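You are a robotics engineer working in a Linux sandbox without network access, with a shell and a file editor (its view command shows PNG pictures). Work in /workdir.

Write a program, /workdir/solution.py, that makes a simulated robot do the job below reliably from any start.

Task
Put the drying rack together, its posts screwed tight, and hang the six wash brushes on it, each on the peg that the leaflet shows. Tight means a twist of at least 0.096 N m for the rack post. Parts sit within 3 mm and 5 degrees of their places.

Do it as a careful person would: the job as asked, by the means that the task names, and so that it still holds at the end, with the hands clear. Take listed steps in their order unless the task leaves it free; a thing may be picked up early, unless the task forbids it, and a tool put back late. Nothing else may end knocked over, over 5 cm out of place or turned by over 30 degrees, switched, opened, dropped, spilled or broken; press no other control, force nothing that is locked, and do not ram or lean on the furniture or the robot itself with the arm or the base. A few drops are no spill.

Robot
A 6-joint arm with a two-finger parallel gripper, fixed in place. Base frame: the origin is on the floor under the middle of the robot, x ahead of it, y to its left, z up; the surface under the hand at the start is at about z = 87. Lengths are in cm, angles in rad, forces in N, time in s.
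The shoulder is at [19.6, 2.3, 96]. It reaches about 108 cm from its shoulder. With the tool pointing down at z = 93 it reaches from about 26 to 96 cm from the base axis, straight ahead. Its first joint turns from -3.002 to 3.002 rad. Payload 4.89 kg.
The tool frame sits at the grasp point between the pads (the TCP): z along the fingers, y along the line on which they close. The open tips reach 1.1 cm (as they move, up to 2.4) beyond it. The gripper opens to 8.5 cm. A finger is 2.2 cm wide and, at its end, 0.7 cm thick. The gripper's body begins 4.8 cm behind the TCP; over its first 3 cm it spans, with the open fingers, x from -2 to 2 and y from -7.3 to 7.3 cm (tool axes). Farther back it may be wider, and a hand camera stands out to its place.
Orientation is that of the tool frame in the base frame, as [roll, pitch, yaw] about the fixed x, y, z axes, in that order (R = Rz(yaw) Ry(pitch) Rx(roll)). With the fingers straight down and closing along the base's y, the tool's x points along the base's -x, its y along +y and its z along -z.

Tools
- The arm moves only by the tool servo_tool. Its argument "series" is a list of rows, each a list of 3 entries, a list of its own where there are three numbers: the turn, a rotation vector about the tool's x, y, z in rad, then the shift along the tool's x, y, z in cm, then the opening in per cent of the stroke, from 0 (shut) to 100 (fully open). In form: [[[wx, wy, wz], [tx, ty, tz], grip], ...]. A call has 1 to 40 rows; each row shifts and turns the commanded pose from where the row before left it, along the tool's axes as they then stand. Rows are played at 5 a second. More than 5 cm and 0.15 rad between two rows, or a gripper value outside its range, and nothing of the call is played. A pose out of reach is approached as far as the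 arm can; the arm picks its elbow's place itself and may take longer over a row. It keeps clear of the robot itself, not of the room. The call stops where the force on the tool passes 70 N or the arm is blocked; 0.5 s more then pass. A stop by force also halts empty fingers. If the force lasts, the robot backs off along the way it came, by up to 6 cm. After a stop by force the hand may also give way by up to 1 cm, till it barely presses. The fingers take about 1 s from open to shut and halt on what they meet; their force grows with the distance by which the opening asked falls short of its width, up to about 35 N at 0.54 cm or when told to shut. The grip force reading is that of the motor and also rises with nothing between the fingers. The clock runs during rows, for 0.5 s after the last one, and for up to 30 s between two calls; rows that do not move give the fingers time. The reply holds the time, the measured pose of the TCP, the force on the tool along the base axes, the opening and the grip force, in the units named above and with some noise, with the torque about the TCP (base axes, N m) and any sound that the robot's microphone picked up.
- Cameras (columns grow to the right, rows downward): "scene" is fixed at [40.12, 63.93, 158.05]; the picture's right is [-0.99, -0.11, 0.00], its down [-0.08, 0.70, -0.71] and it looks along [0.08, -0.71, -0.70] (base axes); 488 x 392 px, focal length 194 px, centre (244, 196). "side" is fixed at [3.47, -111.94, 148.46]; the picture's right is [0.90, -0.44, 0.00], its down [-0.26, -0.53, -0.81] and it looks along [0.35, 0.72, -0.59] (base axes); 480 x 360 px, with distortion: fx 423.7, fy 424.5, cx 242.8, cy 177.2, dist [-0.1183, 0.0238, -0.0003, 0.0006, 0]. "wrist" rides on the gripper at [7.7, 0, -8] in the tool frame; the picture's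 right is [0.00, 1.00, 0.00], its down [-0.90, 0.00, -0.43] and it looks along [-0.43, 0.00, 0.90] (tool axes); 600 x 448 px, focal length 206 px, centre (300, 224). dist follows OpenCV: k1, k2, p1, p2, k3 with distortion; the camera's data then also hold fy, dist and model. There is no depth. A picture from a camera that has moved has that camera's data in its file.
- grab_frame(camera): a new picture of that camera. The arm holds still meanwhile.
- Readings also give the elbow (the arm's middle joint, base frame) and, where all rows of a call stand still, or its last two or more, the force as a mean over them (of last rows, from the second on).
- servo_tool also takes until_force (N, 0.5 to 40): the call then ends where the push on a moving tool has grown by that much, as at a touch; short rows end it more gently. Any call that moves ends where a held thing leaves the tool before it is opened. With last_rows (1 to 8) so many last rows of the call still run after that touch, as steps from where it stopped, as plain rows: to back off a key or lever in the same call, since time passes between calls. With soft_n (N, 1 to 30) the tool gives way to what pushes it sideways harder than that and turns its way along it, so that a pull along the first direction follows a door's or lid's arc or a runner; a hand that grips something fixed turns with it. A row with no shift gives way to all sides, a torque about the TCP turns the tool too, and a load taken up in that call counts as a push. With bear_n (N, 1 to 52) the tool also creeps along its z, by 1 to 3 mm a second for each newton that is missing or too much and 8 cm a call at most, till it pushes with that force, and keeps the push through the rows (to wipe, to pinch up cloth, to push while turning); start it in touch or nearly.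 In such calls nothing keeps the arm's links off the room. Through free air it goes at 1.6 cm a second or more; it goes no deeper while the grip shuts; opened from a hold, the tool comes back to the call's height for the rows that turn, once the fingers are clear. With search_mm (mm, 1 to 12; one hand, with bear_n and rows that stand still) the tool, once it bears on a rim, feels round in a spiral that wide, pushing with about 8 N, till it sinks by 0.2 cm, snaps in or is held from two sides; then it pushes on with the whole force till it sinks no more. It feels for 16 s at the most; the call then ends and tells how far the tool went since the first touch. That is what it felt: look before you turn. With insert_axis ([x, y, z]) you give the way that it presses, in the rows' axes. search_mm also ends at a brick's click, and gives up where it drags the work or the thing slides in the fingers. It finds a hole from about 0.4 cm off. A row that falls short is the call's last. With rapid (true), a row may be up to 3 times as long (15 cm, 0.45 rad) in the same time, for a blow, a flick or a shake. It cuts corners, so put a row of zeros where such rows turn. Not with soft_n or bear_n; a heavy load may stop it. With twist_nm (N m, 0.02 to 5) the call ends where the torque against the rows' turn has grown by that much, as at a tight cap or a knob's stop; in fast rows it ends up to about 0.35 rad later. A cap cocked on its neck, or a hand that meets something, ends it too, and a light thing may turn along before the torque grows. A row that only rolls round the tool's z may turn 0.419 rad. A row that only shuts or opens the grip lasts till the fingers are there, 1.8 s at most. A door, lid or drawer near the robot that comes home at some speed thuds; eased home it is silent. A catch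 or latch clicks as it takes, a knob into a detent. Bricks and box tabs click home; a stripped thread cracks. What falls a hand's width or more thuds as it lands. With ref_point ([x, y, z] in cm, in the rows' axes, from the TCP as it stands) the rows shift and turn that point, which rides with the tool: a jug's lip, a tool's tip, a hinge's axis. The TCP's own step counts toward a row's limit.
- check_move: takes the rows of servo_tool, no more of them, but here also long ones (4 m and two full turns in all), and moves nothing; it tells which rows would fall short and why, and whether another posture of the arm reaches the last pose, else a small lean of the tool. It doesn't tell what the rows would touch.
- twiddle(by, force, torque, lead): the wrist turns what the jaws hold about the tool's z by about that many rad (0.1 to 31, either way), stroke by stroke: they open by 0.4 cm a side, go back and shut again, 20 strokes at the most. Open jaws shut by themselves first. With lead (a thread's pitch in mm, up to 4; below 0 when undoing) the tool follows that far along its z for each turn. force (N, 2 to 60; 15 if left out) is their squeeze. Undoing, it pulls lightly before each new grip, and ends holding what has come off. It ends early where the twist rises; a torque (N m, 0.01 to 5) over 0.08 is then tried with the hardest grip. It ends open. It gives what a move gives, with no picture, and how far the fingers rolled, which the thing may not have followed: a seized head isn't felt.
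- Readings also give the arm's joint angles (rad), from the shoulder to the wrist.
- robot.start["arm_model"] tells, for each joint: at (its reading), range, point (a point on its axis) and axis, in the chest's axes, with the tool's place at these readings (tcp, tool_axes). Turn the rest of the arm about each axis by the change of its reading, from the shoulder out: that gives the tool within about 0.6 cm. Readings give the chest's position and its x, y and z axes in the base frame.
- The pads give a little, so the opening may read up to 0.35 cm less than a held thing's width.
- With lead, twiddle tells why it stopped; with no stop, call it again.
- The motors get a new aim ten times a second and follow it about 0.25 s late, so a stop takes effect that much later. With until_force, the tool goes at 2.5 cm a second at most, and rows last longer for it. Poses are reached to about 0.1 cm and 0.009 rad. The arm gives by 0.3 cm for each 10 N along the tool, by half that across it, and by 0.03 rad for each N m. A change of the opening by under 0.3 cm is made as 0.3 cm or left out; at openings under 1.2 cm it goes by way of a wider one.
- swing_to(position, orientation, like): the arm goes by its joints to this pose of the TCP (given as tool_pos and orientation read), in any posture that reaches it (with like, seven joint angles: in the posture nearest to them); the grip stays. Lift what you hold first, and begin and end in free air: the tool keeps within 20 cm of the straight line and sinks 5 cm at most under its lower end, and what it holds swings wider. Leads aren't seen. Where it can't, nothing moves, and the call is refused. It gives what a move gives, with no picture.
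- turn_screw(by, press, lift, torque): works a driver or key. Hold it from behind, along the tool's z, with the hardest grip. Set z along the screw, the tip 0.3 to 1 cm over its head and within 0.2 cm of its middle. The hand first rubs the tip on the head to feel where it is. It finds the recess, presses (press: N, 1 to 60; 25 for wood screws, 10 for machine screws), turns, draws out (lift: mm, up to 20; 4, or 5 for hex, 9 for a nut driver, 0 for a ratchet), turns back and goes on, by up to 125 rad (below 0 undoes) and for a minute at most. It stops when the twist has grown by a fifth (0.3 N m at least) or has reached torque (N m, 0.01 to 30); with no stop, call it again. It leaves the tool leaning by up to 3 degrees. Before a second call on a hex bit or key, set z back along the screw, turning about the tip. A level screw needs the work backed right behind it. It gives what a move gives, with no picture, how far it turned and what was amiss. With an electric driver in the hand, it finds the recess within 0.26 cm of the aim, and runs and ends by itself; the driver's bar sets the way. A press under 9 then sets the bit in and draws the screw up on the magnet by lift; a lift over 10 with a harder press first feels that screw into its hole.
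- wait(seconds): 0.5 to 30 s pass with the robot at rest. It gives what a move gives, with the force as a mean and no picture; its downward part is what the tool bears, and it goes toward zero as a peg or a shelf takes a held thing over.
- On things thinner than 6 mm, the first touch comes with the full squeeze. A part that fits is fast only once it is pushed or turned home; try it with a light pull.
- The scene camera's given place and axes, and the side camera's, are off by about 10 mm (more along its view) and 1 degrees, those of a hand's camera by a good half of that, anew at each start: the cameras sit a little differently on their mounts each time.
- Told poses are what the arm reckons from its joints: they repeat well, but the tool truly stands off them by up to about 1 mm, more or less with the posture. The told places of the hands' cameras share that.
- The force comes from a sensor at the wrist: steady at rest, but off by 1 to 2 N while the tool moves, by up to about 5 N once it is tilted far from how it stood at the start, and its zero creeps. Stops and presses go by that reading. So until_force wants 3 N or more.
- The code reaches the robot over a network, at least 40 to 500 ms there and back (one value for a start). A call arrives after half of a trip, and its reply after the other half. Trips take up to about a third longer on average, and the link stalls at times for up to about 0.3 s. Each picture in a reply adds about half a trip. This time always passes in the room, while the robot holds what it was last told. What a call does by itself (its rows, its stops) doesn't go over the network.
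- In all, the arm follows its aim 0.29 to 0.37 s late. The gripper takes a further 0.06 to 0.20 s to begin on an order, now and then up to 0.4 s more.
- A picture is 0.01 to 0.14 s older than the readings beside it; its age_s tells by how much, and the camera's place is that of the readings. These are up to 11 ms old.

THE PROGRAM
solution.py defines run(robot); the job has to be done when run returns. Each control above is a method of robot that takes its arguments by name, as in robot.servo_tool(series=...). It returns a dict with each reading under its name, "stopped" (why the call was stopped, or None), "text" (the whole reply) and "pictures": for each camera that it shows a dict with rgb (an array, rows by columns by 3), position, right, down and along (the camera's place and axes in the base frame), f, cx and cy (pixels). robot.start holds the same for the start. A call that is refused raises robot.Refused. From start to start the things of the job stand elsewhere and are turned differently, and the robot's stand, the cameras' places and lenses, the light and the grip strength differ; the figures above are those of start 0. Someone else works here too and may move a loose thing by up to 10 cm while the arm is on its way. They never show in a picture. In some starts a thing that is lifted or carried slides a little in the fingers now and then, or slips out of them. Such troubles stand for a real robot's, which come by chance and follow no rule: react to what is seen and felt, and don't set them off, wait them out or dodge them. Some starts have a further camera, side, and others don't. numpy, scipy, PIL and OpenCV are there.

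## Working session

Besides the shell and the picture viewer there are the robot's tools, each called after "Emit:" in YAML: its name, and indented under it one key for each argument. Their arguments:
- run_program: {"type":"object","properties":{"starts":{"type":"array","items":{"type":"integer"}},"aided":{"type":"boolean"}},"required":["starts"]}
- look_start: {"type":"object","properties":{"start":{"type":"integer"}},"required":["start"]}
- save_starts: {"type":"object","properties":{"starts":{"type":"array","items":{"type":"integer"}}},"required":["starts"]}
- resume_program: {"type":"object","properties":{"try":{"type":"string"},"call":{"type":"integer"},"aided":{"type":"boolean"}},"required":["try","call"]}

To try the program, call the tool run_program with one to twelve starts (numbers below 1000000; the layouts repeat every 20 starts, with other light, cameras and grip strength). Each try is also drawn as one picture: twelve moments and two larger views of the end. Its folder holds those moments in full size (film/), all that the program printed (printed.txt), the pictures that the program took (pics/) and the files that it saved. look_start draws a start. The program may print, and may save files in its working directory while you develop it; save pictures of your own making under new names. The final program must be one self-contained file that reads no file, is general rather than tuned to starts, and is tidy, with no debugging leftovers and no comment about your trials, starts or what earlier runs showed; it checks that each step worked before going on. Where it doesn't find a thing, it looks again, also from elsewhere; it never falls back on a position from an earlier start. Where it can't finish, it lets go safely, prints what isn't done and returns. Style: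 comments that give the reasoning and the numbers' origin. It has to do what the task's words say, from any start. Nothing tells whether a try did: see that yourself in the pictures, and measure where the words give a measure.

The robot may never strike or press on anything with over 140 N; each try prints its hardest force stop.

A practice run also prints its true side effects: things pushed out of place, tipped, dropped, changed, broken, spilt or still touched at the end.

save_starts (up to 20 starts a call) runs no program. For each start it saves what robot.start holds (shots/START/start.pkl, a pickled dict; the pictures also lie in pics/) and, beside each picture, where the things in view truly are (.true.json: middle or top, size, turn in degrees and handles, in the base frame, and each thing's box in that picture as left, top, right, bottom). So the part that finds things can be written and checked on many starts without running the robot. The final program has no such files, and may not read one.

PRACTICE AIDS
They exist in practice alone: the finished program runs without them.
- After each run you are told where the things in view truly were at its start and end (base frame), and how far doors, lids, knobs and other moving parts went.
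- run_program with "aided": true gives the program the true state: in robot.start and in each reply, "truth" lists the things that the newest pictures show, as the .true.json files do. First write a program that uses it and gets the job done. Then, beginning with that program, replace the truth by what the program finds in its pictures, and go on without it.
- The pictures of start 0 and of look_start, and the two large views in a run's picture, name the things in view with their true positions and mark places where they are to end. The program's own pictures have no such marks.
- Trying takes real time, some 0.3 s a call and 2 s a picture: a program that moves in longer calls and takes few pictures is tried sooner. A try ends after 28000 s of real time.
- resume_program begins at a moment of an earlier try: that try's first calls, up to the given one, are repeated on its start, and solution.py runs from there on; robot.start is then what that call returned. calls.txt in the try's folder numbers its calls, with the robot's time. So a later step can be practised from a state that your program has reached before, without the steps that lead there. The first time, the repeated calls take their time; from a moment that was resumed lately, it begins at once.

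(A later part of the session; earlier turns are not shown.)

```bash
cd /workdir && cat src/e_room.py && cat src/d_parts.py
```

```text
# ---------------------------------------------------------------------------------------------
# Keeping clear: the arm is a set of spheres, what stands about is a set of boxes.
# ---------------------------------------------------------------------------------------------
# The robot's own camera mast and its head, triangulated in pictures of the scene camera. The
# mast is 4 cm thick, and the arm refuses to come within 1.5 cm of it.
MAST = [block((-13.2, -20.4, 80), (-6.2, -13.4, 160)), block((-11, -21, 151), (3, -7, 162))]
PAST_MAST = -1.78  # rad: with the first joint over this, the elbow passes beside the mast


def hand_spheres(width):
    """Rows of x, y, z and radius, in the tool's axes: fingers, links, body and camera."""
    half, tip = width / 2, tip_reach(width)
    finger = [(x, half + 0.4, tip - back, 0.42) for x in (-0.75, 0, 0.75) for back in (0.38, 1.2)]
    finger += [(x, half + 0.65, tip - 1.45, 0.6) for x in (-0.4, 0.4)]  # the rib on its back
    finger += [(0, half + 1.0, tip - 2.6, 1.2), (0, half + 1.5, tip - 4.5, 1.8),
               (0, half / 2 + 3.0, -4.6, 2.2), (0, 4.3, -7.0, 2.5)]
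    body = [(0, 0, -7.6, 3.0), (0, 0, -11.0, 4.2), (0, 0, -15.0, 4.2), (0, 0, -19.0, 4.5),
            (8.3, 0, -9.3, 2.9), (5.0, 0, -11.5, 2.2)]
    return np.vstack([finger, np.multiply(finger, (1, -1, 1, 1)), body])


def frame_points(blocks):
    """Spheres of no size over the boxes' edges and faces: they stand for a part that moves."""
    points = np.vstack([apply(middle, box(*[np.linspace(-h, h, 2 + int(2 * h / 1.7)) for h in half]))
                        for middle, half in blocks])
    return np.c_[points, np.zeros(len(points))]


class Room:
    """Gaps between the arm, with what it holds, and a set of boxes, the first being the table."""

    MARGINS = (1.2, 0.55)  # cm, wished for and least: rows cut corners, and places are known only so well

    def __init__(self, arm, blocks, load=None, width=None):
        self.arm = arm
        self.reserve = 0.0  # rad that the joints keep in hand, beyond the least
        blocks = blocks + MAST
        self.into = np.array([inv(middle) for middle, _ in blocks])
        self.half = np.array([half for _, half in blocks])
        self.hand = hand_spheres(arm.width if width is None else width)
        if load is not None:
            self.hand = np.vstack([self.hand, load])

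    def distances(self, spheres):
        """The gap from each box to the nearest of these spheres."""
        out = np.abs(spheres[:, :3] @ self.into[:, :3, :3].transpose(0, 2, 1)
                     + self.into[:, None, :3, 3]) - self.half[:, None]
        return (norm(np.maximum(out, 0), axis=2) + np.minimum(out.max(2), 0) - spheres[:, 3]).min(1)

    def grounded(self, T, z):
        """The pose moved up or down till the lowest point of the hand and its load is at height z."""
        return shift(z=z - (apply(T, self.hand[:, :3])[:, 2] - self.hand[:, 3]).min()) @ T

    def gaps(self, T):
        """The gap to each box and the joint angles; None for a pose that the arm can't take, or
        only with its elbow or its wrist all but straight."""
        q = self.arm.chain.joints(T)
        if q is None or min(self.arm.chain.spare(q) - 0.03, q[2] - 0.28, abs(np.sin(q[4])) - 0.15) < self.reserve:
            return None, None
        hand = np.c_[apply(T, self.hand[:, :3]), self.hand[:, 3]]
        return self.distances(np.vstack([hand, self.arm.chain.spheres(T, q)])), q

    def gap(self, *poses):
        """The least gap at these poses; far below zero if one of them is out of reach. The table
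        is known to within 0.1 cm, so any gap to it counts as ample."""
        least = np.inf
        for T in poses:
            gaps = self.gaps(T)[0]
            if gaps is None or gaps[0] < 0:
                return -100.0
            least = min(least, gaps[1:].min())
        return least

    def passes(self, start, goal, least):
        last = self.arm.chain.joints(start)
        for T in self.arm.way(start, goal, stride=1.2, swing=0.08):
            gaps, q = self.gaps(T)
            if gaps is None or (gaps < least).any() or (last is not None and np.abs(q - last).max() > 0.5):
                return False
            last = q
        return True

    def path(self, start, goal, heights, stations):
        """The shortest clear way: straight, or backing off, rising and passing by a station."""
        here, there = self.gaps(start)[0], self.gaps(goal)[0]
        if there is None or there.min() < -0.1:
            return None
        # The hand may leave, or come to, a box that is nearer than the margin, but no nearer.
        nearest = there if here is None else np.minimum(here, there)
        nearest[-len(MAST):] = np.minimum(nearest[-len(MAST):], 0.15)  # its boxes include a margin

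        def raised(T, z):
            return pose((T[0, 3], T[1, 3], max(T[2, 3], z)), T[:3, :3])

        ways = []
        for z, back, fore in itertools.product([0, *heights], (0, 6), (0, 6)):
            leave, come = start @ shift(z=-back), goal @ shift(z=-fore)
            a, b = raised(leave, z), raised(come, z)
            middles = [[], [pose(a[:3, 3], b[:3, :3])], [pose(b[:3, 3], a[:3, :3])]]
            for x, y in stations:
                spot = (x, y, max(a[2, 3], b[2, 3]))
                middles.append([pose(spot, a[:3, :3]), pose(spot, b[:3, :3])])
            ways += [[start, leave, a, *middle, b, come, goal] for middle in middles]
        ways = [[start] + [b for a, b in zip(way, way[1:]) if not np.allclose(a, b)] for way in ways]
        ways.sort(key=lambda way: sum(apart(a, b) + 2.0 for a, b in zip(way, way[1:])))
        known = {}

        def clear(a, b, margin):
            key = a.tobytes(), b.tobytes(), margin
            if key not in known:
                known[key] = self.passes(a, b, np.minimum(nearest, margin) - 0.15)
            return known[key]

        return next((way[1:] or [goal] for margin in self.MARGINS for way in ways
                     if all(clear(a, b, margin) for a, b in zip(way, way[1:]))), None)


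def hand_turn(side, tilt=0.0):
    """Fingers down with the camera toward the heading `side`, then tipped toward the camera."""
    return spin(Z, side) @ spin(Y, -tilt) @ DOWN


def gaze(mount, target, turn, distance):
    """The tool's pose that shows the target 15 degrees over the picture's middle, off the fingers."""
    sight = apply(mount, distance * np.array([0, -np.sin(0.26), np.cos(0.26)]))
    return pose(np.asarray(target) - turn[:3, :3] @ sight, turn[:3, :3])


# ---------------------------------------------------------------------------------------------
# The parts. Sizes were measured in close pictures of them, in cm.
# ---------------------------------------------------------------------------------------------
WHITE = np.array([0.3, -0.15, 0.16])  # its tone, less that of the table


class Part:
    """What a kind of thing looks like, the boxes that it fills, and how it may be held.

    `paint` are points on its plain faces and `tint` is their tone less the table's. `rests` are
    the ways in which it lies on the table, the best first. `even` says that half a turn about z
    leaves it the same. `grain` is the step, in cm, of a search for it.
    """

    def __init__(self, name, edges, boxes, paint, tint, grips=(), rests=(np.eye(4),), even=False, grain=0.25):
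        self.name, self.edges, self.boxes = name, Edges(edges), boxes
        self.paint, self.tint = np.array(paint, float), np.array(tint)
        self.grips, self.rests, self.even, self.grain = grips, rests, even, grain
        self.middle = (np.min(boxes, axis=(0, 1)) + np.max(boxes, axis=(0, 1))) / 2
        self.size = np.ptp(boxes, axis=(0, 1))

    def likeness(self, tones):
        """Shade changes brightness by a half, and glare takes a tone a good part of the way to white."""
        spread = np.r_[0.5, np.full(2, 0.07 + 0.25 * norm(self.tint[1:]))]
        tints = (self.tint, self.tint + 0.3 * (WHITE - self.tint))
        return np.exp(-0.5 * np.minimum(*((((tones - tint) / spread) ** 2).sum(-1) for tint in tints)))

    def astray(self, A, B):
        """How far the part at pose A is from filling its place at pose B."""
        return norm(apply(A, self.paint)[:, None] - apply(B, self.paint), axis=2).min(1).max()

    def blocks(self, T):
        return [block(low, high, T) for low, high in self.boxes]


class Grip:
    """The tool's pose T in a part's axes, with the widths that go with it.

    In `frame` the fingers close along y, lean about y and reach down to the point `low`. They
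    come open by `opening` from `clear` cm away, and then are told the width `shut`. A `rough`
    grip may roll the part as it shuts, so it only serves to lay that part down properly.
    """

    def __init__(self, low, width, opening, lean=0.0, flip=0.0, shut=0.0, clear=5.0, frame=np.eye(4), rough=False):
        tips = shift(*low) @ shift(z=1.1 * abs(np.sin(lean)))
        self.place = apply(frame, low)
        self.T = frame @ tips @ spin(Y, lean) @ spin(Z, flip) @ DOWN @ shift(z=-tip_reach(width))
        self.width, self.opening, self.shut, self.clear, self.rough = width, opening, shut, clear, rough


FLIPS = (0.0, np.pi)  # the camera to one side or the other
LEANS = (0.0, 0.35, -0.35)  # leaning gains 7 cm of reach
ROUND = np.radians([0, 30, -30, 60, -60, 90, -90, 120, -120, 150, -150, 180])

# Base: origin under its middle, x to the right as seen from the front, y toward the studs. It
# is wider than the gripper opens, so it is held by the wall between its recesses, as near to its
# middle as the fingers fit; once the dishes are in, their end walls are pinched with it.
BASE_TOP, STUD_TOP, RECESS_FLOOR = 2.0, 3.2, 1.3
STUDS = ((-7.6, 2.4), (7.6, 2.4))
RECESSES = ((-5.8, -1.7), (5.8, -1.7))
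BASE = Part(
    "base",
    np.vstack([prism(oblong(24.4, 9.8, 0.62), 0.4, BASE_TOP, pitch=0.3)]  # it stands on feet
              + [outline(oblong(11.16, 4.14, 0, x, y)[::-1], BASE_TOP, side=0.8, pitch=0.3) for x, y in RECESSES]
              + [rod((x, y, BASE_TOP + 0.1), (x, y, STUD_TOP - 0.2), 0.22, pitch=0.1) for x, y in STUDS]),
    [((-12.2, -4.9, 0), (12.2, 4.9, BASE_TOP))]
    + [((x - 0.25, y - 0.25, BASE_TOP), (x + 0.25, y + 0.25, STUD_TOP)) for x, y in STUDS],
    box(np.linspace(-11, 11, 23), (1.0, 1.6, 3.2, 4.2, -4.3), (BASE_TOP,)), (-0.6, -0.17, 0.21),
    [Grip((-0.97, 0, RECESS_FLOOR + 0.12), 0.44, 2.5, flip=flip, clear=4.0, frame=spin(Z, np.pi / 2))
     for flip in FLIPS],
    grain=0.4)
FILLED_BASE_GRIPS = [Grip((-1.7, 0, RECESS_FLOOR + 0.5), 0.9, 2.8, lean, flip, clear=4.0, frame=spin(Z, np.pi / 2))
                     for lean in (0, 0.2, -0.2) for flip in FLIPS]

# Dish: origin under its middle, x along it. It is held across its width, or, where the fingers
# don't fit round it, by one of its walls. The tips stay above the recess, which is 0.7 cm deep.
DISH_TOP = 1.7
DISH = Part(
    "dish",
    np.vstack([outline(oblong(11.0, 4.0, 0.5), DISH_TOP, side=1.4), outline(oblong(10.9, 3.9, 0.5), 0.05, -1, side=1.4),
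               outline(oblong(10.5, 3.5, 0.28)[::-1], DISH_TOP, side=1.4)]),
    [((-5.5, -2, 0), (5.5, 2, DISH_TOP))],
    box(np.linspace(-4.5, 4.5, 13), (-1, 0, 1), (1.0,)), (0.3, -0.16, 0.18),
    [Grip((x, 0, 0.9), 4.0, 5.4, lean, flip, shut=3.6) for x in (0, 2.5, -2.5) for lean in LEANS for flip in FLIPS]
    + [Grip((0, y, 0.9), 0.25, 1.6, lean, flip, frame=spin(Z, k * np.pi / 2))
       for k, y in ((0, 1.87), (2, 1.87), (1, 5.37), (3, 5.37)) for lean in (0, 0.2, -0.2) for flip in FLIPS],
    [np.eye(4), shift(z=2.0) @ spin(X, np.pi / 2)], even=True, grain=0.2)

# Post: origin in the middle of its foot, z up to the brass pin. Standing, it is taken from above,
# as deep as its pin allows; lying, it is taken from the side, with the camera toward its foot.
POST_SHOULDER, POST_TOP = 16.8, 18.8
PIN = rod((0, 0, POST_SHOULDER + 0.2), (0, 0, POST_TOP - 0.4), 0.38, pitch=0.1)
POST_ENDS = Edges(PIN, rod((0, 0, 0.1), (0, 0, 1.5), 0.99, pitch=0.1))
POST = Part(
    "post",
    np.vstack([rod((0, 0, 1.5), (0, 0, POST_SHOULDER - 0.2), 0.99),
               outline(circle(0, 0, 0.895), POST_SHOULDER, side=3, pitch=0.1),
               # The brass foot mirrors what is near, so either of its ends may be the clearer edge.
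               outline(circle(0, 0, 1.0), 1.45, 0, side=3, pitch=0.1),
               outline(circle(0, 0, 0.98), 0, -1, side=3, pitch=0.1),
               PIN, outline(circle(0, 0, 0.26), POST_TOP, side=1, pitch=0.1)]),
    [((-0.95, -0.95, 0), (0.95, 0.95, POST_SHOULDER)), ((-0.38, -0.38, POST_SHOULDER), (0.38, 0.38, POST_TOP))],
    box((0,), (0,), np.linspace(1, 16, 31)), (-0.4, 0.09, -0.19),
    [Grip((0, 0, POST_SHOULDER - 4.2), 2.0, 3.6, flip=flip, clear=7.2) for flip in ROUND]
    + [Grip((x, 0, -0.8), 2.0, 3.0, lean, flip, frame=spin(Y, -np.pi / 2))
       for flip in FLIPS[::-1] for x in (12, 9, 15, 6, 3) for lean in (0.35, 0.6, 0.1, -0.5)],
    [shift(z=1.0) @ spin(Y, np.pi / 2)])

# Holder: a slab with two pins, on which the posts stand at first.
HOLDER_TOP = 1.2
HOLDER = Part(
    "holder", prism(oblong(12.0, 5.6), 0, HOLDER_TOP),
    [((-6, -2.8, 0), (6, 2.8, HOLDER_TOP)), ((-3.5, -0.3, 0), (3.5, 0.3, 2.3))],
    box(np.linspace(-5.3, 5.3, 11), (-2, 2), (HOLDER_TOP,)), (-0.85, 0.155, -0.1), even=True, grain=0.3)

# Rail: origin under the middle of the bar, x along it, the pegs pointing to -y. A finger fits
# between two pegs.
RAIL_TOP, RAIL_HALF, PEG_HEIGHT, PEG_LENGTH = 1.6, 1.2, 0.8, 3.1
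PEGS = [(k - 2.5) * 3.8 for k in range(6)]
PEG = np.vstack([rod((0, 0, 0.3), (0, 0, 2.5), 0.19), rod((0, 0, 2.75), (0, 0, 3.07), 0.29, 0.12, pitch=0.1),
                 outline(circle(0, 0, 0.29), 2.73, side=0.5, pitch=0.12)])
RAIL = Part(
    "rail",
    np.vstack([prism(oblong(23.0, 2 * RAIL_HALF), 0.02, RAIL_TOP)]
              + [outline(circle(x, 0, 0.46), RAIL_TOP, pitch=0.1) for x, _ in STUDS]
              + [moved(shift(x, -RAIL_HALF, PEG_HEIGHT) @ spin(X, np.pi / 2), PEG) for x in PEGS]),
    [((-11.5, -RAIL_HALF, 0), (11.5, RAIL_HALF, RAIL_TOP))]
    + [((x - 0.2, -RAIL_HALF - PEG_LENGTH, 0.6), (x + 0.2, -RAIL_HALF, 1.0)) for x in PEGS],
    box(np.linspace(-6, 6, 13), (-0.6, 0, 0.6), (RAIL_TOP,)), (0.14, 0.01, -0.06),
    [Grip((x, 0, 0.28), 2.4, 4.0, lean, flip) for x in (0, 3.8, -3.8) for lean in (0, 0.25, -0.25) for flip in FLIPS],
    [np.eye(4), shift(z=RAIL_HALF) @ spin(X, -np.pi / 2)])

# Brush: origin in the middle of its eye, x from the bristles to the eye, z through the flat side.
# At first the brushes lie across the two bars of a rest.
BRUSH_HALF, EYE_RADIUS, ON_REST = 0.33, 0.51, 1.55
REST_BARS = [((x - 0.5, -2.2, -ON_REST), (x + 0.5, 2.2, -0.35)) for x in (-1.15, -9.65)]


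def brush(colour, width, length, tint):
    end, half = 0.94 - length, width / 2
    root, ferrule = end + 2.78, end + 4.62
    flank = np.array([(ferrule, half - 0.03), (ferrule + 0.55, half - 0.03), (ferrule + 2.05, 0.63),
                      (-4.5, 0.685), (-2.05, 0.59), (-0.52, 0.72)])
    handle = np.vstack([flank * (1, -1), arc(0, 0, 0.87, -2.2, 2.2)[1:-1], flank[::-1]])
    bristles = [(root, half - 0.04), (end, half - 0.06), (end, 0.06 - half), (root, 0.04 - half)]
    edges = [prism(handle, -BRUSH_HALF, BRUSH_HALF, closed=False, pitch=0.15),
             prism(circle(0, 0, EYE_RADIUS)[::-1], -BRUSH_HALF, BRUSH_HALF, pitch=0.08),
             outline(bristles, 0.1, closed=False)]
    for turn in (np.eye(4), spin(X, np.pi)):  # the ferrule's ends on each face and flank, and the handle's end
        edges += [moved(turn, outline([(x, -half), (x, half)], 0.31, closed=False)) for x in (root, ferrule)]
        edges += [moved(turn @ spin(X, np.pi / 2), outline([(x, -0.27), (x, 0.27)], y, closed=False, pitch=0.1))
                  for x, y in ((root, half), (ferrule, half), (0.87, 0))]
    boxes = [((ferrule + 1.3, -0.7, -BRUSH_HALF), (0.9, 0.7, BRUSH_HALF)),
             ((end, -half, -BRUSH_HALF), (ferrule + 1.3, half, BRUSH_HALF))]
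    # The handle's belly is gripped with a lean: hanging it, the hand then points a little down,
    # which keeps the wrist off its straight, singular posture. On the table the tips go less deep.
    grips = [Grip((x, 0, low), 1.37, 2.7, lean)
             for x in (-4.5, -3.0) for low in (-0.88, -0.2) for lean in (0.35, 0.5, 0.2, 0.65)]
    grips += [Grip((x, 0, -0.2), 1.37, 2.7, lean, flip)
              for x in (-4.5, -2.2) for lean in (0, -0.35, 0.35) for flip in FLIPS]
    paint = box(np.linspace(ferrule + 0.5, -1, 20), (-0.25, 0.25), (0,))
    return Part(colour + " brush", np.vstack(edges), boxes, paint, tint, grips,
                [shift(z=BRUSH_HALF), shift(z=1.0) @ spin(X, np.pi / 2)])


# In the order in which the leaflet shows them on the pegs, from left to right: widest first.
BRUSHES = [brush("red", 3.4, 15.1, (-0.75, 1.05, 0.02)), brush("yellow", 3.0, 14.7, (-0.42, 0.04, -1.4)),
           brush("green", 2.6, 14.3, (-0.6, -0.78, -0.26)), brush("blue", 2.2, 13.9, (-0.58, -0.67, 0.78)),
           brush("white", 1.8, 13.5, (0.3, -0.14, 0.14)), brush("black", 1.4, 13.1, (-1.15, -0.11, 0.16))]

# Seats in the base's axes.
DISH_SEATS = [shift(x, y, RECESS_FLOOR) for x, y in RECESSES]
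POST_SEATS = [shift(x, y, BASE_TOP) for x, y in STUDS]
RAIL_SEAT = shift(0, STUDS[0][1], BASE_TOP + POST_SHOULDER)
# Seats in the rail's axes: eye up, flat side to the front, and half way along the peg, as in the
# leaflet. The brushes' weight tips the rail, which swings them back a little: hence the 0.12 cm.
BRUSH_SEATS = [pose((x, -RAIL_HALF - PEG_LENGTH / 2 - 0.12, PEG_HEIGHT), np.c_[Z, -X, -Y]) for x in PEGS]
EYE_PLAY = 0.3  # cm by which a brush's eye hangs below the middle of its peg
RAIL_PLAY = 0.09  # rad by which its holes let the rail tip over the front of the posts' shoulders
SHOULDER_FRONT = shift(y=-0.9)  # in the rail's axes


def tipped_seat(angle):
    return RAIL_SEAT @ SHOULDER_FRONT @ spin(X, angle) @ inv(SHOULDER_FRONT)
```

```bash
cd /workdir && cat tools/log.py && cat dev.sh && cat src/x_dev.py && cat tools/tidy.sh && cat tools/mkresume.py && cat src/y2x.py 2>/dev/null | head -40; cat src/y22.py | head -60; ls runs | tail -5
```

```text
from dev import *
L=load('a_geom','b_arm','c_vision','c_search','d_parts','e_room','f_bench','g_job'); globals().update(L)
class Fake:
    def __init__(s,start): s.start=start
def open_log(run,start=None):
    import re
    run=glob.glob('/workdir/runs/%s*'%run)[0]
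    G=pickle.load(open(run+'/log.pkl','rb'))
    n=int(re.search(r'start(\d+)',run).group(1))%20
    job=Job(Fake(pickle.load(open('/workdir/shots/%d/start.pkl'%n,'rb'))))
    job.lens=Lens(G[0]['told']); job.G=G
    if int(run.split('/')[-1][:3])<=18:
        D=shift(z=-.05)
        for g in G:
            g['desk']=D@g['desk']; st=[]
            for k,(T,lost,seat) in enumerate(g['state']):
                if T is not None and seat is None and k!=g['held']: T=D@T
                if seat is not None: seat=shift(z=-.05 if k>=6 else .05)@seat
                st.append((T,lost,seat))
            g['state']=st
    return job
def view_of(job,n):
    g=job.G[n]
    v=View(dict(rgb=cv2.imdecode(g['jpg'],1),f=g['f'],cx=g['centre'][0]+.5,cy=g['centre'][1]+.5),g['hand'],g['width'],job.lens); v.n=n; v.truth=g['truth']
    return v
def restore(job,n):
    g=job.G[n]
    job.lens.mount=g['mount']; job.lens.doubt_px=g['doubt_px']; job.desk=g['desk']; job.fixtures=list(g['fixtures'])
    for t,(T,lost,seat) in zip(job.things,g['state']): t.T,t.lost,t.seat=T,lost,seat
    job.held=job.things[g['held']] if g['held'] is not None else None; job.hold=g['hold']
    if g['grip']:
        job.grip=Grip((0,0,0),1,1); vars(job.grip).update(g['grip'])
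    job.arm.T=g['hand'].copy(); job.arm.aim=g['hand'].copy(); job.arm.width=g['width']
    return view_of(job,n)
def show(job,v,things,**k):
    return draw(L,v.behind([]),[],**k) if not things else _show(job,v,things,**k)
def _show(job,view,things,k=3,pad=20,label=None,gamma=1,crop=True):
    im=cv2.resize(np.clip(255*(view.rgb[:,:,::-1]/255)**gamma,0,255).astype(np.uint8),None,fx=k,fy=k,interpolation=cv2.INTER_CUBIC); allp=[]
    for th in things:
        th,T=th if isinstance(th,tuple) else (th,th.T)
        v=view.behind(job.blocks(th,*[o for o in job.things if o.lost]))
        t=Trace(th.part.edges,T,v,3)
        if not t.count: continue
        o,s=t.nearest(0.7); allp.append(t.uv)
        for p,oo,ss in zip(t.uv,o,s):
            cv2.circle(im,tuple(np.rint(((p+0.5)*k-0.5)*8).astype(int)),7,(0,255,0) if abs(oo)<0.6 and ss>0.3 else (255,0,255),-1,cv2.LINE_AA,3)
    if crop and allp:
        p=np.vstack(allp); a=np.maximum(p.min(0)-pad,0).astype(int)*k; b=(p.max(0)+pad).astype(int)*k
        im=im[a[1]:b[1],a[0]:b[0]].copy()
    cv2.putText(im,label or 'v%d'%view.n,(5,18),0,.55,(0,255,255),2)
    return im
#!/bin/bash
cd /workdir; ./build.sh a_geom b_arm c_vision c_search d_parts e_room f_bench g_job x_dev "$@"


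import pickle, time as _time
np.set_printoptions(precision=3, suppress=True, linewidth=220)
LOG = []; NOTES = []
def _dev():
    global run
    calls = [0]
    class Spy:
        def __init__(self, robot):
            self._r = robot; self.start = robot.start; self.Refused = robot.Refused
        def __getattr__(self, name):
            f = getattr(self._r, name)
            def g(**k):
                r = f(**k); calls[0] += 1
                if r.get('truth') is not None: Spy.truth = r['truth']
                if name == 'grab_frame': Spy.raw = np.asarray(r['pictures']['wrist']['rgb']).astype(np.uint8)
                if name != 'grab_frame':
                    odd = [(a, str(b)[:120]) for a, b in r.items() if not a.startswith('stopped') and a not in ('text','pictures','truth','time','tool_pos','orientation','contact_force','ft_torque','grip_width','finger_force','joint angles','elbow','chest position','chest axes',"joints allow a turn about the tool's z of") and 'mean' not in a]
                    print('    #%d %s t%.0f' % (calls[0], name[:5], r['time']), len(k.get('series', [])), {a: b for a, b in k.items() if a not in ('series', 'insert_axis')} or '', r['tool_pos'], 'F', r['contact_force'], 'M', r['ft_torque'], 'ff', r['finger_force'], 'w', r['grip_width'], (r.get('stopped') or '')[:70], odd or '')
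                return r
            return g
    Spy.truth = None
    snap, measure, attempt, offset = Bench.snap, Bench.measure, Job.attempt, Job.offset
    def snap2(self):
        v = snap(self); v.n = len(LOG); v.truth = Spy.truth
        LOG.append(dict(call=calls[0], jpg=cv2.imencode('.png', Spy.raw)[1], f=v.f, centre=v.centre, hand=v.hand, width=v.width, truth=Spy.truth, mount=self.lens.mount, told=self.lens.told,
                        state=[(t.T, t.lost, t.seat) for t in self.things], desk=self.desk, fixtures=list(self.fixtures), held=self.things.index(self.held) if self.held else None, hold=self.hold,
                        grip=vars(self.grip) if self.grip else None, doubt_px=self.lens.doubt_px))
        print('    #%d view %d' % (calls[0], v.n))
        return v
    def measure2(self, thing, T, views, doubt, pivot=None):
        f = measure(self, thing, T, views, doubt, pivot)
        if not quiet[0]:
            print('      fit %s v%s s%.2f l%.2f n%d' % (thing.part.name, [v.n for v in views], f.support, f.likeness, f.count), 'step', step_between(T, f.T), 'mid', apply(f.T, thing.part.middle))
        return f
    quiet = [0]
    def hush(name):
        old = getattr(Bench, name)
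        def new(self, *a, **k):
            quiet[0] += 1; t0 = _time.process_time()
            try: r = old(self, *a, **k)
            finally: quiet[0] -= 1
            rs = r if isinstance(r, list) else [r]
            print('      %s %s cpu %.1f' % (name, a[0].part.name if name == 'spot' else '', _time.process_time() - t0), *['[%s s%.2f l%.2f n%d]' % (f.T[:3, 3].round(1), f.support, f.likeness, f.count) for f in rs[:3] if f.T is not None])
            return r
        setattr(Bench, name, new)
    hush('spot'); hush('sight_base')
    def attempt2(self, name, *step):
        print('==', name, '#%d' % calls[0], 'cpu %.0f' % _time.process_time())
        def spy(*a):
            try: step[0](*a)
            except Trouble as t: NOTES.append('#%d %s: %s' % (calls[0], name, t)); raise
        r = attempt(self, name, spy, *step[1:])
        if name.startswith('find') and self.lens: print('   mount', step_between(self.lens.told, self.lens.mount), 'desk', self.desk[:3, 3], np.degrees(heading(self.desk)))
        return r
    def offset2(self, host, seat):
        o = offset(self, host, seat); print('      offset', o); return o
    Bench.snap, Bench.measure, Job.attempt, Job.offset = snap2, measure2, attempt2, offset2
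    plain = run
    def run(robot):
        try: plain(Spy(robot))
        finally:
            pickle.dump(LOG, open('log.pkl', 'wb')); print(' ' * 1900); print('\n'.join(NOTES)); print('cpu %.0f' % _time.process_time())
_dev()
#!/bin/bash
cd /workdir && ./build.sh a_geom b_arm c_vision c_search d_parts e_room f_bench g_job && awk 'length>120{print FILENAME": "FNR}' solution.py; python3 - <<'P'
import ast,re,collections
s=open('/workdir/solution.py').read()
t=ast.parse(s)
words=collections.Counter(re.findall(r'[A-Za-z_]\w*',s))
names=set()
for n in ast.walk(t):
    if isinstance(n,(ast.FunctionDef,ast.ClassDef)): names.add(n.name)
    if isinstance(n,ast.Name) and isinstance(n.ctx,ast.Store): names.add(n.id)
    if isinstance(n,ast.Attribute) and isinstance(n.ctx,ast.Store): names.add(n.attr)
    if isinstance(n,ast.alias): names.add(n.asname or n.name)
print('once:',[n for n in names if words[n]<2],'odd:',[l for l in s.splitlines() if re.search(r'truth|open\(|pickle|TODO|debug|start \d|layout',l)],len(s.splitlines()))
P
md5sum solution.py
"""mkresume.py RUN CALL body.py : writes src/z_res.py, which restores the job's state as of that call"""
import sys,glob,pickle,base64
run=glob.glob('/workdir/runs/%s*'%sys.argv[1])[0]; call=int(sys.argv[2])
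G=pickle.load(open(run+'/log.pkl','rb'))
after=[g for g in G if g['call']>call]; g=after[0] if after else G[-1]
first=[h for h in G if all(s[0] is not None for s in h['state'])][0]
keep={k:g[k] for k in ('told','mount','doubt_px','desk','fixtures','state')}; keep['first']=first['state']
keep={k:pickle.loads(pickle.dumps(v)) for k,v in keep.items()}
def plain(v):
    import numpy as np
    if isinstance(v,np.ndarray): return {'a':v.round(6).tolist()}
    if isinstance(v,(list,tuple)): return [plain(x) for x in v]
    if isinstance(v,np.bool_): return bool(v)
    return v
open('/workdir/src/z_res.py','w').write('''

def _un(v):
    return np.array(v['a']) if isinstance(v, dict) else [_un(x) for x in v] if isinstance(v, list) else v
_S = {k: _un(v) for k, v in %r.items()}
def _restore(job):
    job.lens = Lens(_S['told']); job.lens.mount = _S['mount']; job.lens.doubt_px = _S['doubt_px']
    job.desk = _S['desk']; job.fixtures = [tuple(b) for b in _S['fixtures']]
    for t, (T, lost, seat) in zip(job.things, _S['first']):
        if t in job.brushes: job.settle(t, T)
        t.T = T
    for twins in (job.dishes, job.posts): twins.sort(key=lambda t: t.middle @ job.desk[:3, 0])
    for t, (T, lost, seat) in zip(job.things, _S['state']):
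        t.T, t.lost, t.seat = T, lost, seat; t.tight = t in job.posts and seat is not None
'''%{k:plain(v) for k,v in keep.items()})


def _work(self):
    _restore(self); self.bare = apply(self.desk, BARE)
    base = self.base
    F = spin(Z, np.pi / 2)
    out = []
    shut = Handler.shut_hand
    for push, floor, flip in TRIALS:
        g = Grip((-0.97, 0, 1.42), 0.44, 2.5, 0, flip, clear=4.0, frame=F)
        def shut2(self, thing, grip):
            note = []
            if floor is not None:
                z0 = self.arm.T[2, 3]
                self.arm.feel(raised(self.arm.aim, -0.6), 3.0, stride=0.1)
                note.append(round(self.arm.T[2, 3] - z0, 2))
                self.arm.go(raised(self.arm.T, floor))
            if push:
                self.arm.go(pose(push * thing.T[:3, 1]) @ self.arm.aim, stride=0.2)
                thing.T = pose(max(push - 0.24, 0) * thing.T[:3, 1]) @ thing.T
            note.append(self.arm.force.tolist())
            shut(self, thing, grip)
            out.append(note)
        Handler.shut_hand = shut2
        try:
            self.know(base)
            self.take(base, [], [g])
            start = self.on_table(self.arm.T @ inv(self.hold)) @ shift(y=-push * 0.5); h0 = self.hold.copy()
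            tl = []; ff = self.arm.reply['finger_force']
            for k in range(6):
                self.arm.go(raised(start, CARRY) @ shift(y=1.5 * (k % 2)) @ h0, stride=1.0, swing=0.08)
                if k: self.robot.wait(seconds=2)
                self.regard_held(self.snap())
                tl.append(round(float(lean(base.T)), 3))
                if tl[-1] > 0.25: break
            out.append((push, floor, flip, ff, self.hold[:3, 3].round(2).tolist(), tl))
            self.arm.go(raised(start, CARRY) @ h0, stride=1.0, swing=0.08)
            self.set_straight_down()
            self.confirm_base()
        except Trouble as t:
            out.append((push, floor, flip, str(t)))
            self.recover(); self.empty_hand()
    for o in out: NOTES.append(str(o))
Job.work = _work
TRIALS = [(0.55, 0.0, 0), (0.55, 0.0, np.pi), (0.55, -0.06, 0), (0.55, -0.06, np.pi), (0.55, 0.05, 0), (0.55, 0.05, np.pi), (0.0, 0.0, 0), (0.0, -0.06, np.pi), (0.55, 0.0, 0), (0.55, 0.0, np.pi)]
093_start574
093_start575
093_start577
093_start578
094_start577
```

```bash
cd /workdir && grep -n "^==" runs/094_start577/printed.txt | sed -n 1,40p; awk '/^== black brush/{c++} c==1' runs/094_start577/printed.txt | cut -c1-200 | head -50; sed -n 1,180p src/b_arm.py
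```

```text
1:== find the desk #0 cpu 0
38:== survey #25 cpu 10
57:== turn the base #31 cpu 27
58:== left dish #31 cpu 27
121:== right dish #48 cpu 29
183:== draw the base near #64 cpu 32
184:== right post #64 cpu 32
254:== left post #88 cpu 34
326:== rail #113 cpu 37
391:== red brush #132 cpu 39
463:== yellow brush #151 cpu 43
533:== green brush #168 cpu 46
604:== blue brush #186 cpu 50
674:== white brush #203 cpu 53
747:== black brush #223 cpu 57
818:== black brush #241 cpu 61
829:== white brush #244 cpu 62
839:== blue brush #246 cpu 62
849:== green brush #248 cpu 63
859:== yellow brush #250 cpu 64
869:== red brush #252 cpu 64
879:== inspect #254 cpu 65
== black brush #223 cpu 57
    #224 servo t670 20  [44.82, -36.66, 95.84] F [0.1, -1.2, -0.1] M [0.14, 0.01, 0.0] ff 0.0 w 2.73  
    #225 view 63
      fit black brush v[63] s0.75 l0.72 n209 step [ 0.009  0.08   0.    -0.    -0.     0.005] mid [ 42.314 -34.374  88.569]
    #226 servo t671 3  [44.87, -36.7, 94.79] F [-0.4, -0.6, 0.4] M [0.06, -0.04, 0.0] ff 0.0 w 2.73  
    #227 servo t674 9 {'until_force': 6.0} [44.91, -36.71, 90.76] F [0.4, -0.8, 0.7] M [0.09, 0.06, 0.01] ff 0.1 w 2.73  
    #228 servo t676 2  [44.91, -36.7, 90.76] F [0.1, -0.8, 0.9] M [0.11, 0.03, 0.01] ff 40.8 w 1.35  
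    #229 servo t677 4  [44.92, -36.69, 92.73] F [-0.2, -0.8, -0.2] M [0.09, 0.0, -0.02] ff 41.2 w 1.35  
    #230 view 64
      fit black brush v[64] s0.72 l0.57 n146 step [-0.054  0.048  0.055 -0.    -0.008  0.006] mid [ 42.291 -34.322  90.547]
      fit black brush v[64] s0.63 l0.59 n147 step [ 0.115  0.057  0.082 -0.001 -0.001  0.007] mid [ 42.419 -34.432  90.412]
      fit black brush v[64] s0.63 l0.57 n146 step [0.014 0.051 0.112 0.    0.034 0.006] mid [ 42.348 -34.365  90.141]
      fit black brush v[64] s0.53 l0.59 n146 step [-0.049  0.006  0.296 -0.     0.033 -0.   ] mid [ 42.295 -34.329  89.821]
      fit black brush v[64] s0.39 l0.58 n156 step [ 0.064 -0.022 -0.081 -0.002 -0.003  0.01 ] mid [ 42.317 -34.468  88.738]
      fit black brush v[64] s0.39 l0.59 n157 step [ 0.093 -0.023  0.12  -0.001 -0.006  0.012] mid [ 42.331 -34.496  88.422]
      fit black brush v[64] s0.42 l0.55 n160 step [ 0.141 -0.048 -0.141 -0.001  0.005  0.013] mid [ 42.343 -34.554  87.725]
      fit black brush v[64] s0.75 l0.56 n147 step [-0.071  0.052  0.081 -0.    -0.011  0.007] mid [ 42.28  -34.309  90.554]
      fit black brush v[64] s0.75 l0.56 n147 step [-0.069  0.054  0.083 -0.001 -0.014  0.007] mid [ 42.282 -34.31   90.54 ]
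      fit black brush v[64] s0.74 l0.56 n147 step [-0.073  0.052  0.079 -0.    -0.008  0.007] mid [ 42.278 -34.308  90.571]
    #231 servo t682 14  [17.91, -63.25, 92.1] F [0.2, -0.8, 0.1] M [0.1, 0.05, 0.0] ff 40.6 w 1.35  
    #232 servo t690 32  [15.67, -68.32, 104.24] F [-2.6, 0.7, -2.3] M [-0.25, -0.01, 0.34] ff 40.4 w 1.35  
    #233 view 65
      fit black brush v[65] s0.75 l0.32 n147 step [-0.024  0.     0.035 -0.    -0.006 -0.003] mid [ 16.996 -70.127 100.714]
      fit black brush v[65] s0.76 l0.33 n147 step [ 0.173 -0.023  0.054 -0.001 -0.01  -0.006] mid [ 16.985 -70.132 100.711]
      fit black brush v[65] s0.42 l0.28 n149 step [-0.018  0.009 -0.264  0.001  0.014 -0.002] mid [ 17.106 -70.277 100.024]
      fit black brush v[65] s0.38 l0.32 n151 step [ 0.042 -0.022 -0.225  0.001  0.014 -0.005] mid [ 17.07  -70.249  99.584]
      fit black brush v[65] s0.46 l0.36 n156 step [-0.101 -0.003 -0.024  0.     0.013 -0.003] mid [ 16.963 -70.091  98.936]
      fit black brush v[65] s0.43 l0.34 n161 step [ 0.028  0.023 -0.02   0.     0.005 -0.   ] mid [ 16.995 -70.116  98.566]
      fit black brush v[65] s0.46 l0.36 n160 step [-0.055 -0.001 -0.086  0.001  0.006 -0.007] mid [ 17.043 -70.155  97.984]
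      fit black brush v[65] s0.67 l0.28 n147 step [ 0.094 -0.029 -0.062  0.002 -0.035 -0.008] mid [ 17.144 -70.334 100.842]
      fit black brush v[65] s0.63 l0.34 n147 step [ 0.005 -0.024  0.032 -0.001 -0.039 -0.008] mid [ 17.105 -70.278 100.751]
      fit black brush v[65] s0.75 l0.33 n147 step [-0.026 -0.019  0.054 -0.002 -0.009 -0.005] mid [ 16.987 -70.13  100.712]
      fit base v[65] s0.71 l0.94 n484 step [ 0.032 -0.11  -0.093  0.003 -0.    -0.002] mid [ 26.935 -67.799  88.526]
      fit rail v[65] s0.67 l0.26 n231 step [-0.012 -0.026  0.008 -0.015  0.     0.001] mid [ 27.393 -68.417 106.545]
      fit rail v[65] s0.71 l0.27 n232 step [-0.024 -0.014  0.057  0.009  0.     0.001] mid [ 27.409 -68.418 106.571]
      fit rail v[65] s0.68 l0.26 n224 step [-0.034  0.032  0.035 -0.032  0.     0.001] mid [ 27.441 -68.445 106.584]
      fit rail v[65] s0.58 l0.27 n224 step [-0.009  0.059 -0.029 -0.041  0.     0.   ] mid [ 27.424 -68.46  106.509]
    #234 servo t692 2  [16.23, -69.16, 104.42] F [-3.2, 1.2, -2.4] M [-0.29, -0.03, 0.36] ff 41.2 w 1.35  
    #235 view 66
      fit black brush v[66] s0.74 l0.40 n148 step [ 0.    -0.009  0.004 -0.    -0.001 -0.001] mid [ 17.487 -70.93  100.85 ]
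      fit black brush v[66] s0.75 l0.41 n147 step [ 0.2   -0.029  0.017 -0.001 -0.002 -0.003] mid [ 17.474 -70.93  100.849]
      fit black brush v[66] s0.43 l0.36 n148 step [ 0.019  0.006 -0.277  0.001  0.013  0.002] mid [ 17.602 -71.095 100.171]
      fit black brush v[66] s0.44 l0.37 n150 step [-0.008  0.004 -0.064  0.001 -0.001  0.002] mid [ 17.523 -70.99   99.643]
      fit black brush v[66] s0.51 l0.41 n156 step [ 0.026 -0.031 -0.101 -0.    -0.009 -0.001] mid [ 17.554 -71.064  99.177]
      fit black brush v[66] s0.45 l0.41 n161 step [ 0.084 -0.016 -0.162  0.     0.001  0.001] mid [ 17.561 -71.064  98.735]
      fit black brush v[66] s0.49 l0.42 n161 step [-0.052  0.006  0.001  0.    -0.013  0.004] mid [ 17.517 -70.995  98.099]
      fit black brush v[66] s0.68 l0.39 n147 step [ 0.113 -0.029 -0.096  0.    -0.02  -0.005] mid [ 17.608 -71.095 100.966]
      fit black brush v[66] s0.67 l0.39 n147 step [ 0.116 -0.028 -0.1    0.    -0.021 -0.005] mid [ 17.615 -71.105 100.97 ]
      fit black brush v[66] s0.70 l0.38 n149 step [ 0.199 -0.001 -0.194 -0.006 -0.039  0.002] mid [ 17.718 -71.267 101.057]
      fit base v[66] s0.72 l0.00 n442 step [ 0.052 -0.125 -0.111  0.003 -0.    -0.002] mid [ 26.91  -67.798  88.508]


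# ---------------------------------------------------------------------------------------------
# The arm: kinematics, and moves given as poses in the base frame.
# ---------------------------------------------------------------------------------------------
class Trouble(Exception):
    """A step did not go as it should; the message says what was seen or felt."""


class Missing(Trouble):
    """A thing was looked for all over the desk, and not found."""


class Chain:
    """The six joints, in the posture that the arm starts in: elbow up, wrist not flipped."""

    def __init__(self, start):
        model = start["arm_model"]
        point = np.array(model["point"], float) + start["chest position"]
        axis = np.array(model["axis"], float)
        across = axis[1]

        def in_plane(v):
            return norm(v - across * (v @ across))

        wrist = point[5] + axis[5] * ((point[6] - point[5]) @ axis[5])
        self.foot = point[0]
        self.upper, self.fore = in_plane(point[3] - point[1]), in_plane(point[4] - point[3])
        self.elbow_side = (point[3] - point[0]) @ across
        self.wrist_side = (wrist - point[0]) @ across
        self.wrist_link = in_plane(wrist - point[4])
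        self.hand = norm(np.array(model["tcp"]) + start["chest position"] - wrist)
        self.low, self.high = np.array(model["range"], float)[[0, 1, 3, 4, 5, 6]].T

    def joints(self, T):
        """The joint angles for a pose of the TCP, or None where the arm is too short."""
        z = T[:3, 2]
        wrist = T[:3, 3] - self.hand * z - self.foot
        radius = np.hypot(wrist[0], wrist[1])
        if radius < self.wrist_side + 1:
            return None
        q1 = np.arctan2(wrist[1], wrist[0]) - np.arcsin(self.wrist_side / radius)
        out, across = self._plane(q1)
        q5 = np.arccos(np.clip(-z @ across, -1, 1))
        link = unit(np.cross(z, across))
        ahead, up = (wrist - self.wrist_link * link) @ out, (wrist - self.wrist_link * link)[2]
        bend = (ahead ** 2 + up ** 2 - self.upper ** 2 - self.fore ** 2) / (2 * self.upper * self.fore)
        if abs(bend) > 1:
            return None
        q3 = np.arccos(bend)
        q2 = np.arctan2(ahead, up) - np.arctan2(self.fore * np.sin(q3), self.upper + self.fore * bend)
        q4 = q2 + q3 - np.arctan2(-link[2], link @ out)
        q6 = np.arctan2(np.cross(-link, T[:3, 0]) @ z, -link @ T[:3, 0])
        return np.array([q1, q2, q3, q4, q5, q6])

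    def spare(self, q):
        """How far the joint nearest to its limit is from it."""
        return -1.0 if q is None else min((q - self.low).min(), (self.high - q).min())

    def radius(self, z):
        """How far from the foot the tool gets pointing down at height z, with the elbow bent by 0.4 rad."""
        stretch = np.cos(0.4 / 2) * (self.upper + self.fore)
        return np.hypot(np.sqrt(stretch ** 2 - (z + self.hand - self.foot[2]) ** 2) + self.wrist_link, self.wrist_side)

    def turn(self, q):
        """The tool's axes at these joint angles."""
        out, across = self._plane(q[0])
        pitch = q[1] + q[2] - q[3]
        link = np.cos(pitch) * out - np.sin(pitch) * Z
        z = np.sin(q[4]) * np.cross(across, link) - np.cos(q[4]) * across
        x = -np.cos(q[5]) * link - np.sin(q[5]) * np.cross(z, link)
        return np.c_[x, np.cross(z, x), z]

    def spheres(self, T, q):
        """Rows of x, y, z and radius that cover the forearm and the wrist."""
        out, across = self._plane(q[0])
        wrist = T[:3, 3] - self.hand * T[:3, 2]
        middle = wrist - self.wrist_link * unit(np.cross(T[:3, 2], across))
        fore_end = middle - (self.wrist_side - self.elbow_side) * across
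        elbow = self.foot + self.upper * (np.sin(q[1]) * out + np.cos(q[1]) * Z) + self.elbow_side * across
        lid = fore_end - 1.5 * across  # by check_move, the wrist's first joint stands out this far
        links = ((wrist, middle, 3), (middle, lid, 4), (lid, elbow, 9))
        centres = np.vstack([np.linspace(a, b, count) for a, b, count in links])
        return np.c_[centres, np.full(len(centres), 5.8)]

    @staticmethod
    def _plane(q1):
        return np.array([np.cos(q1), np.sin(q1), 0]), np.array([-np.sin(q1), np.cos(q1), 0])


STROKE = 8.5  # cm between the open fingers


class Arm:
    """Keeps the readings and the commanded pose, from which the rows of each call go on."""

    def __init__(self, robot):
        self.robot = robot
        self.chain = Chain(robot.start)
        self.read(robot.start)
        self.aim = self.T.copy()
        self.opening = min(100 * self.width / STROKE, 100.0)

    def read(self, reply):
        self.reply = reply
        self.T = pose(reply["tool_pos"], Rotation.from_euler("xyz", reply["orientation"]).as_matrix())
        self.force = np.array(reply["contact_force"], float)
        self.width = float(reply["grip_width"])
        self.stopped = reply.get("stopped") or ""
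        self.emptied = "left the tool" in self.stopped
        return reply

    def adopt(self, reply):
        """Take the readings of a call that moved the commanded pose by itself."""
        self.read(reply)
        self.aim = self.T.copy()
        return reply

    def play(self, poses, settle=1, **options):
        """Go through these poses, one a row. True unless the call was stopped."""
        rows = []
        for T in list(poses) + [poses[-1] if len(poses) else self.aim] * settle:
            step = step_between(self.aim, T)
            rows.append([step[3:].tolist(), step[:3].tolist(), self.opening])
            self.aim = T
        for first in range(0, len(rows), 40):
            self.read(self.robot.servo_tool(series=rows[first:first + 40], **options))
            if self.stopped:
                self.aim = self.T.copy()
                if self.emptied:
                    raise Trouble("it slipped out of the fingers")
                return False
        return True

    def way(self, start, goal, stride=3.0, swing=0.12):
        """Poses along the straight line, turning the way round that the last joint allows."""
        a, b = self.chain.joints(start), self.chain.joints(goal)
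        step = step_between(start, goal)
        if a is None or b is None or (norm(step[3:]) < 0.3 and abs(b[5] - a[5]) < np.pi):
            def turn(s):
                return (start @ nudge(step * s))[:3, :3]
        else:
            def turn(s):
                return self.chain.turn(a + (b - a) * s)
        fine = Rotation.from_matrix([turn(s) for s in np.linspace(0, 1, 13)])
        angle = 12 * (fine[:-1].inv() * fine[1:]).magnitude().max()
        count = int(np.ceil(max(apart(start, goal) / stride, angle / swing, 1)))
        return [pose(start[:3, 3] + (goal[:3, 3] - start[:3, 3]) * s, turn(s))
                for s in np.arange(1, count) / count] + [goal]

    def route(self, goals, **pace):
        poses = [self.aim]
        for goal in goals:
            poses += self.way(poses[-1], goal, **pace)
        return poses[1:]

    def go(self, *goals, **pace):
        """A move through free air. If it meets something, the hand goes a little way back."""
        poses = [self.aim] + self.route(goals, **pace)
        if not self.play(poses[1:]) or apart(self.T, goals[-1]) > 0.6:
            why = self.stopped or "it fell %.1f cm short" % apart(self.T, goals[-1])
            self.aim = self.T.copy()
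            if norm(self.force) > 20 or "force" in why:
                off = [norm(step_between(self.T, T) * (1, 1, 1, 20, 20, 20)) for T in poses]  # the hand is 20 cm long
                came = poses[:1 + int(np.argmin(off))]
                self.play(self.route(came[-2:][::-1], stride=1.0))
            raise Trouble("the arm did not get through: %s" % why.split(";")[0])
        # The arm stands within half a step (0.05 cm, 0.0045 rad) of its aim. Any more is sag or
        # drift, which the next move is to make good.
        gap, turn = self.T[:3, 3] - self.aim[:3, 3], step_between(self.aim, self.T)[3:]
        self.aim = pose(gap - np.clip(gap, -0.06, 0.06)) @ self.aim @ spin(turn - np.clip(turn, -0.006, 0.006), 1)

    def feel(self, goal, force, stride=0.3):
        """A slow move that ends at a touch. True if it touched."""
        return not self.play(self.route([goal], stride=stride, swing=0.03), until_force=force)

    def fingers(self, width):
        self.opening = float(np.clip(100 * width / STROKE, 0, 100))
        self.play([], settle=2)
        return self.width
```

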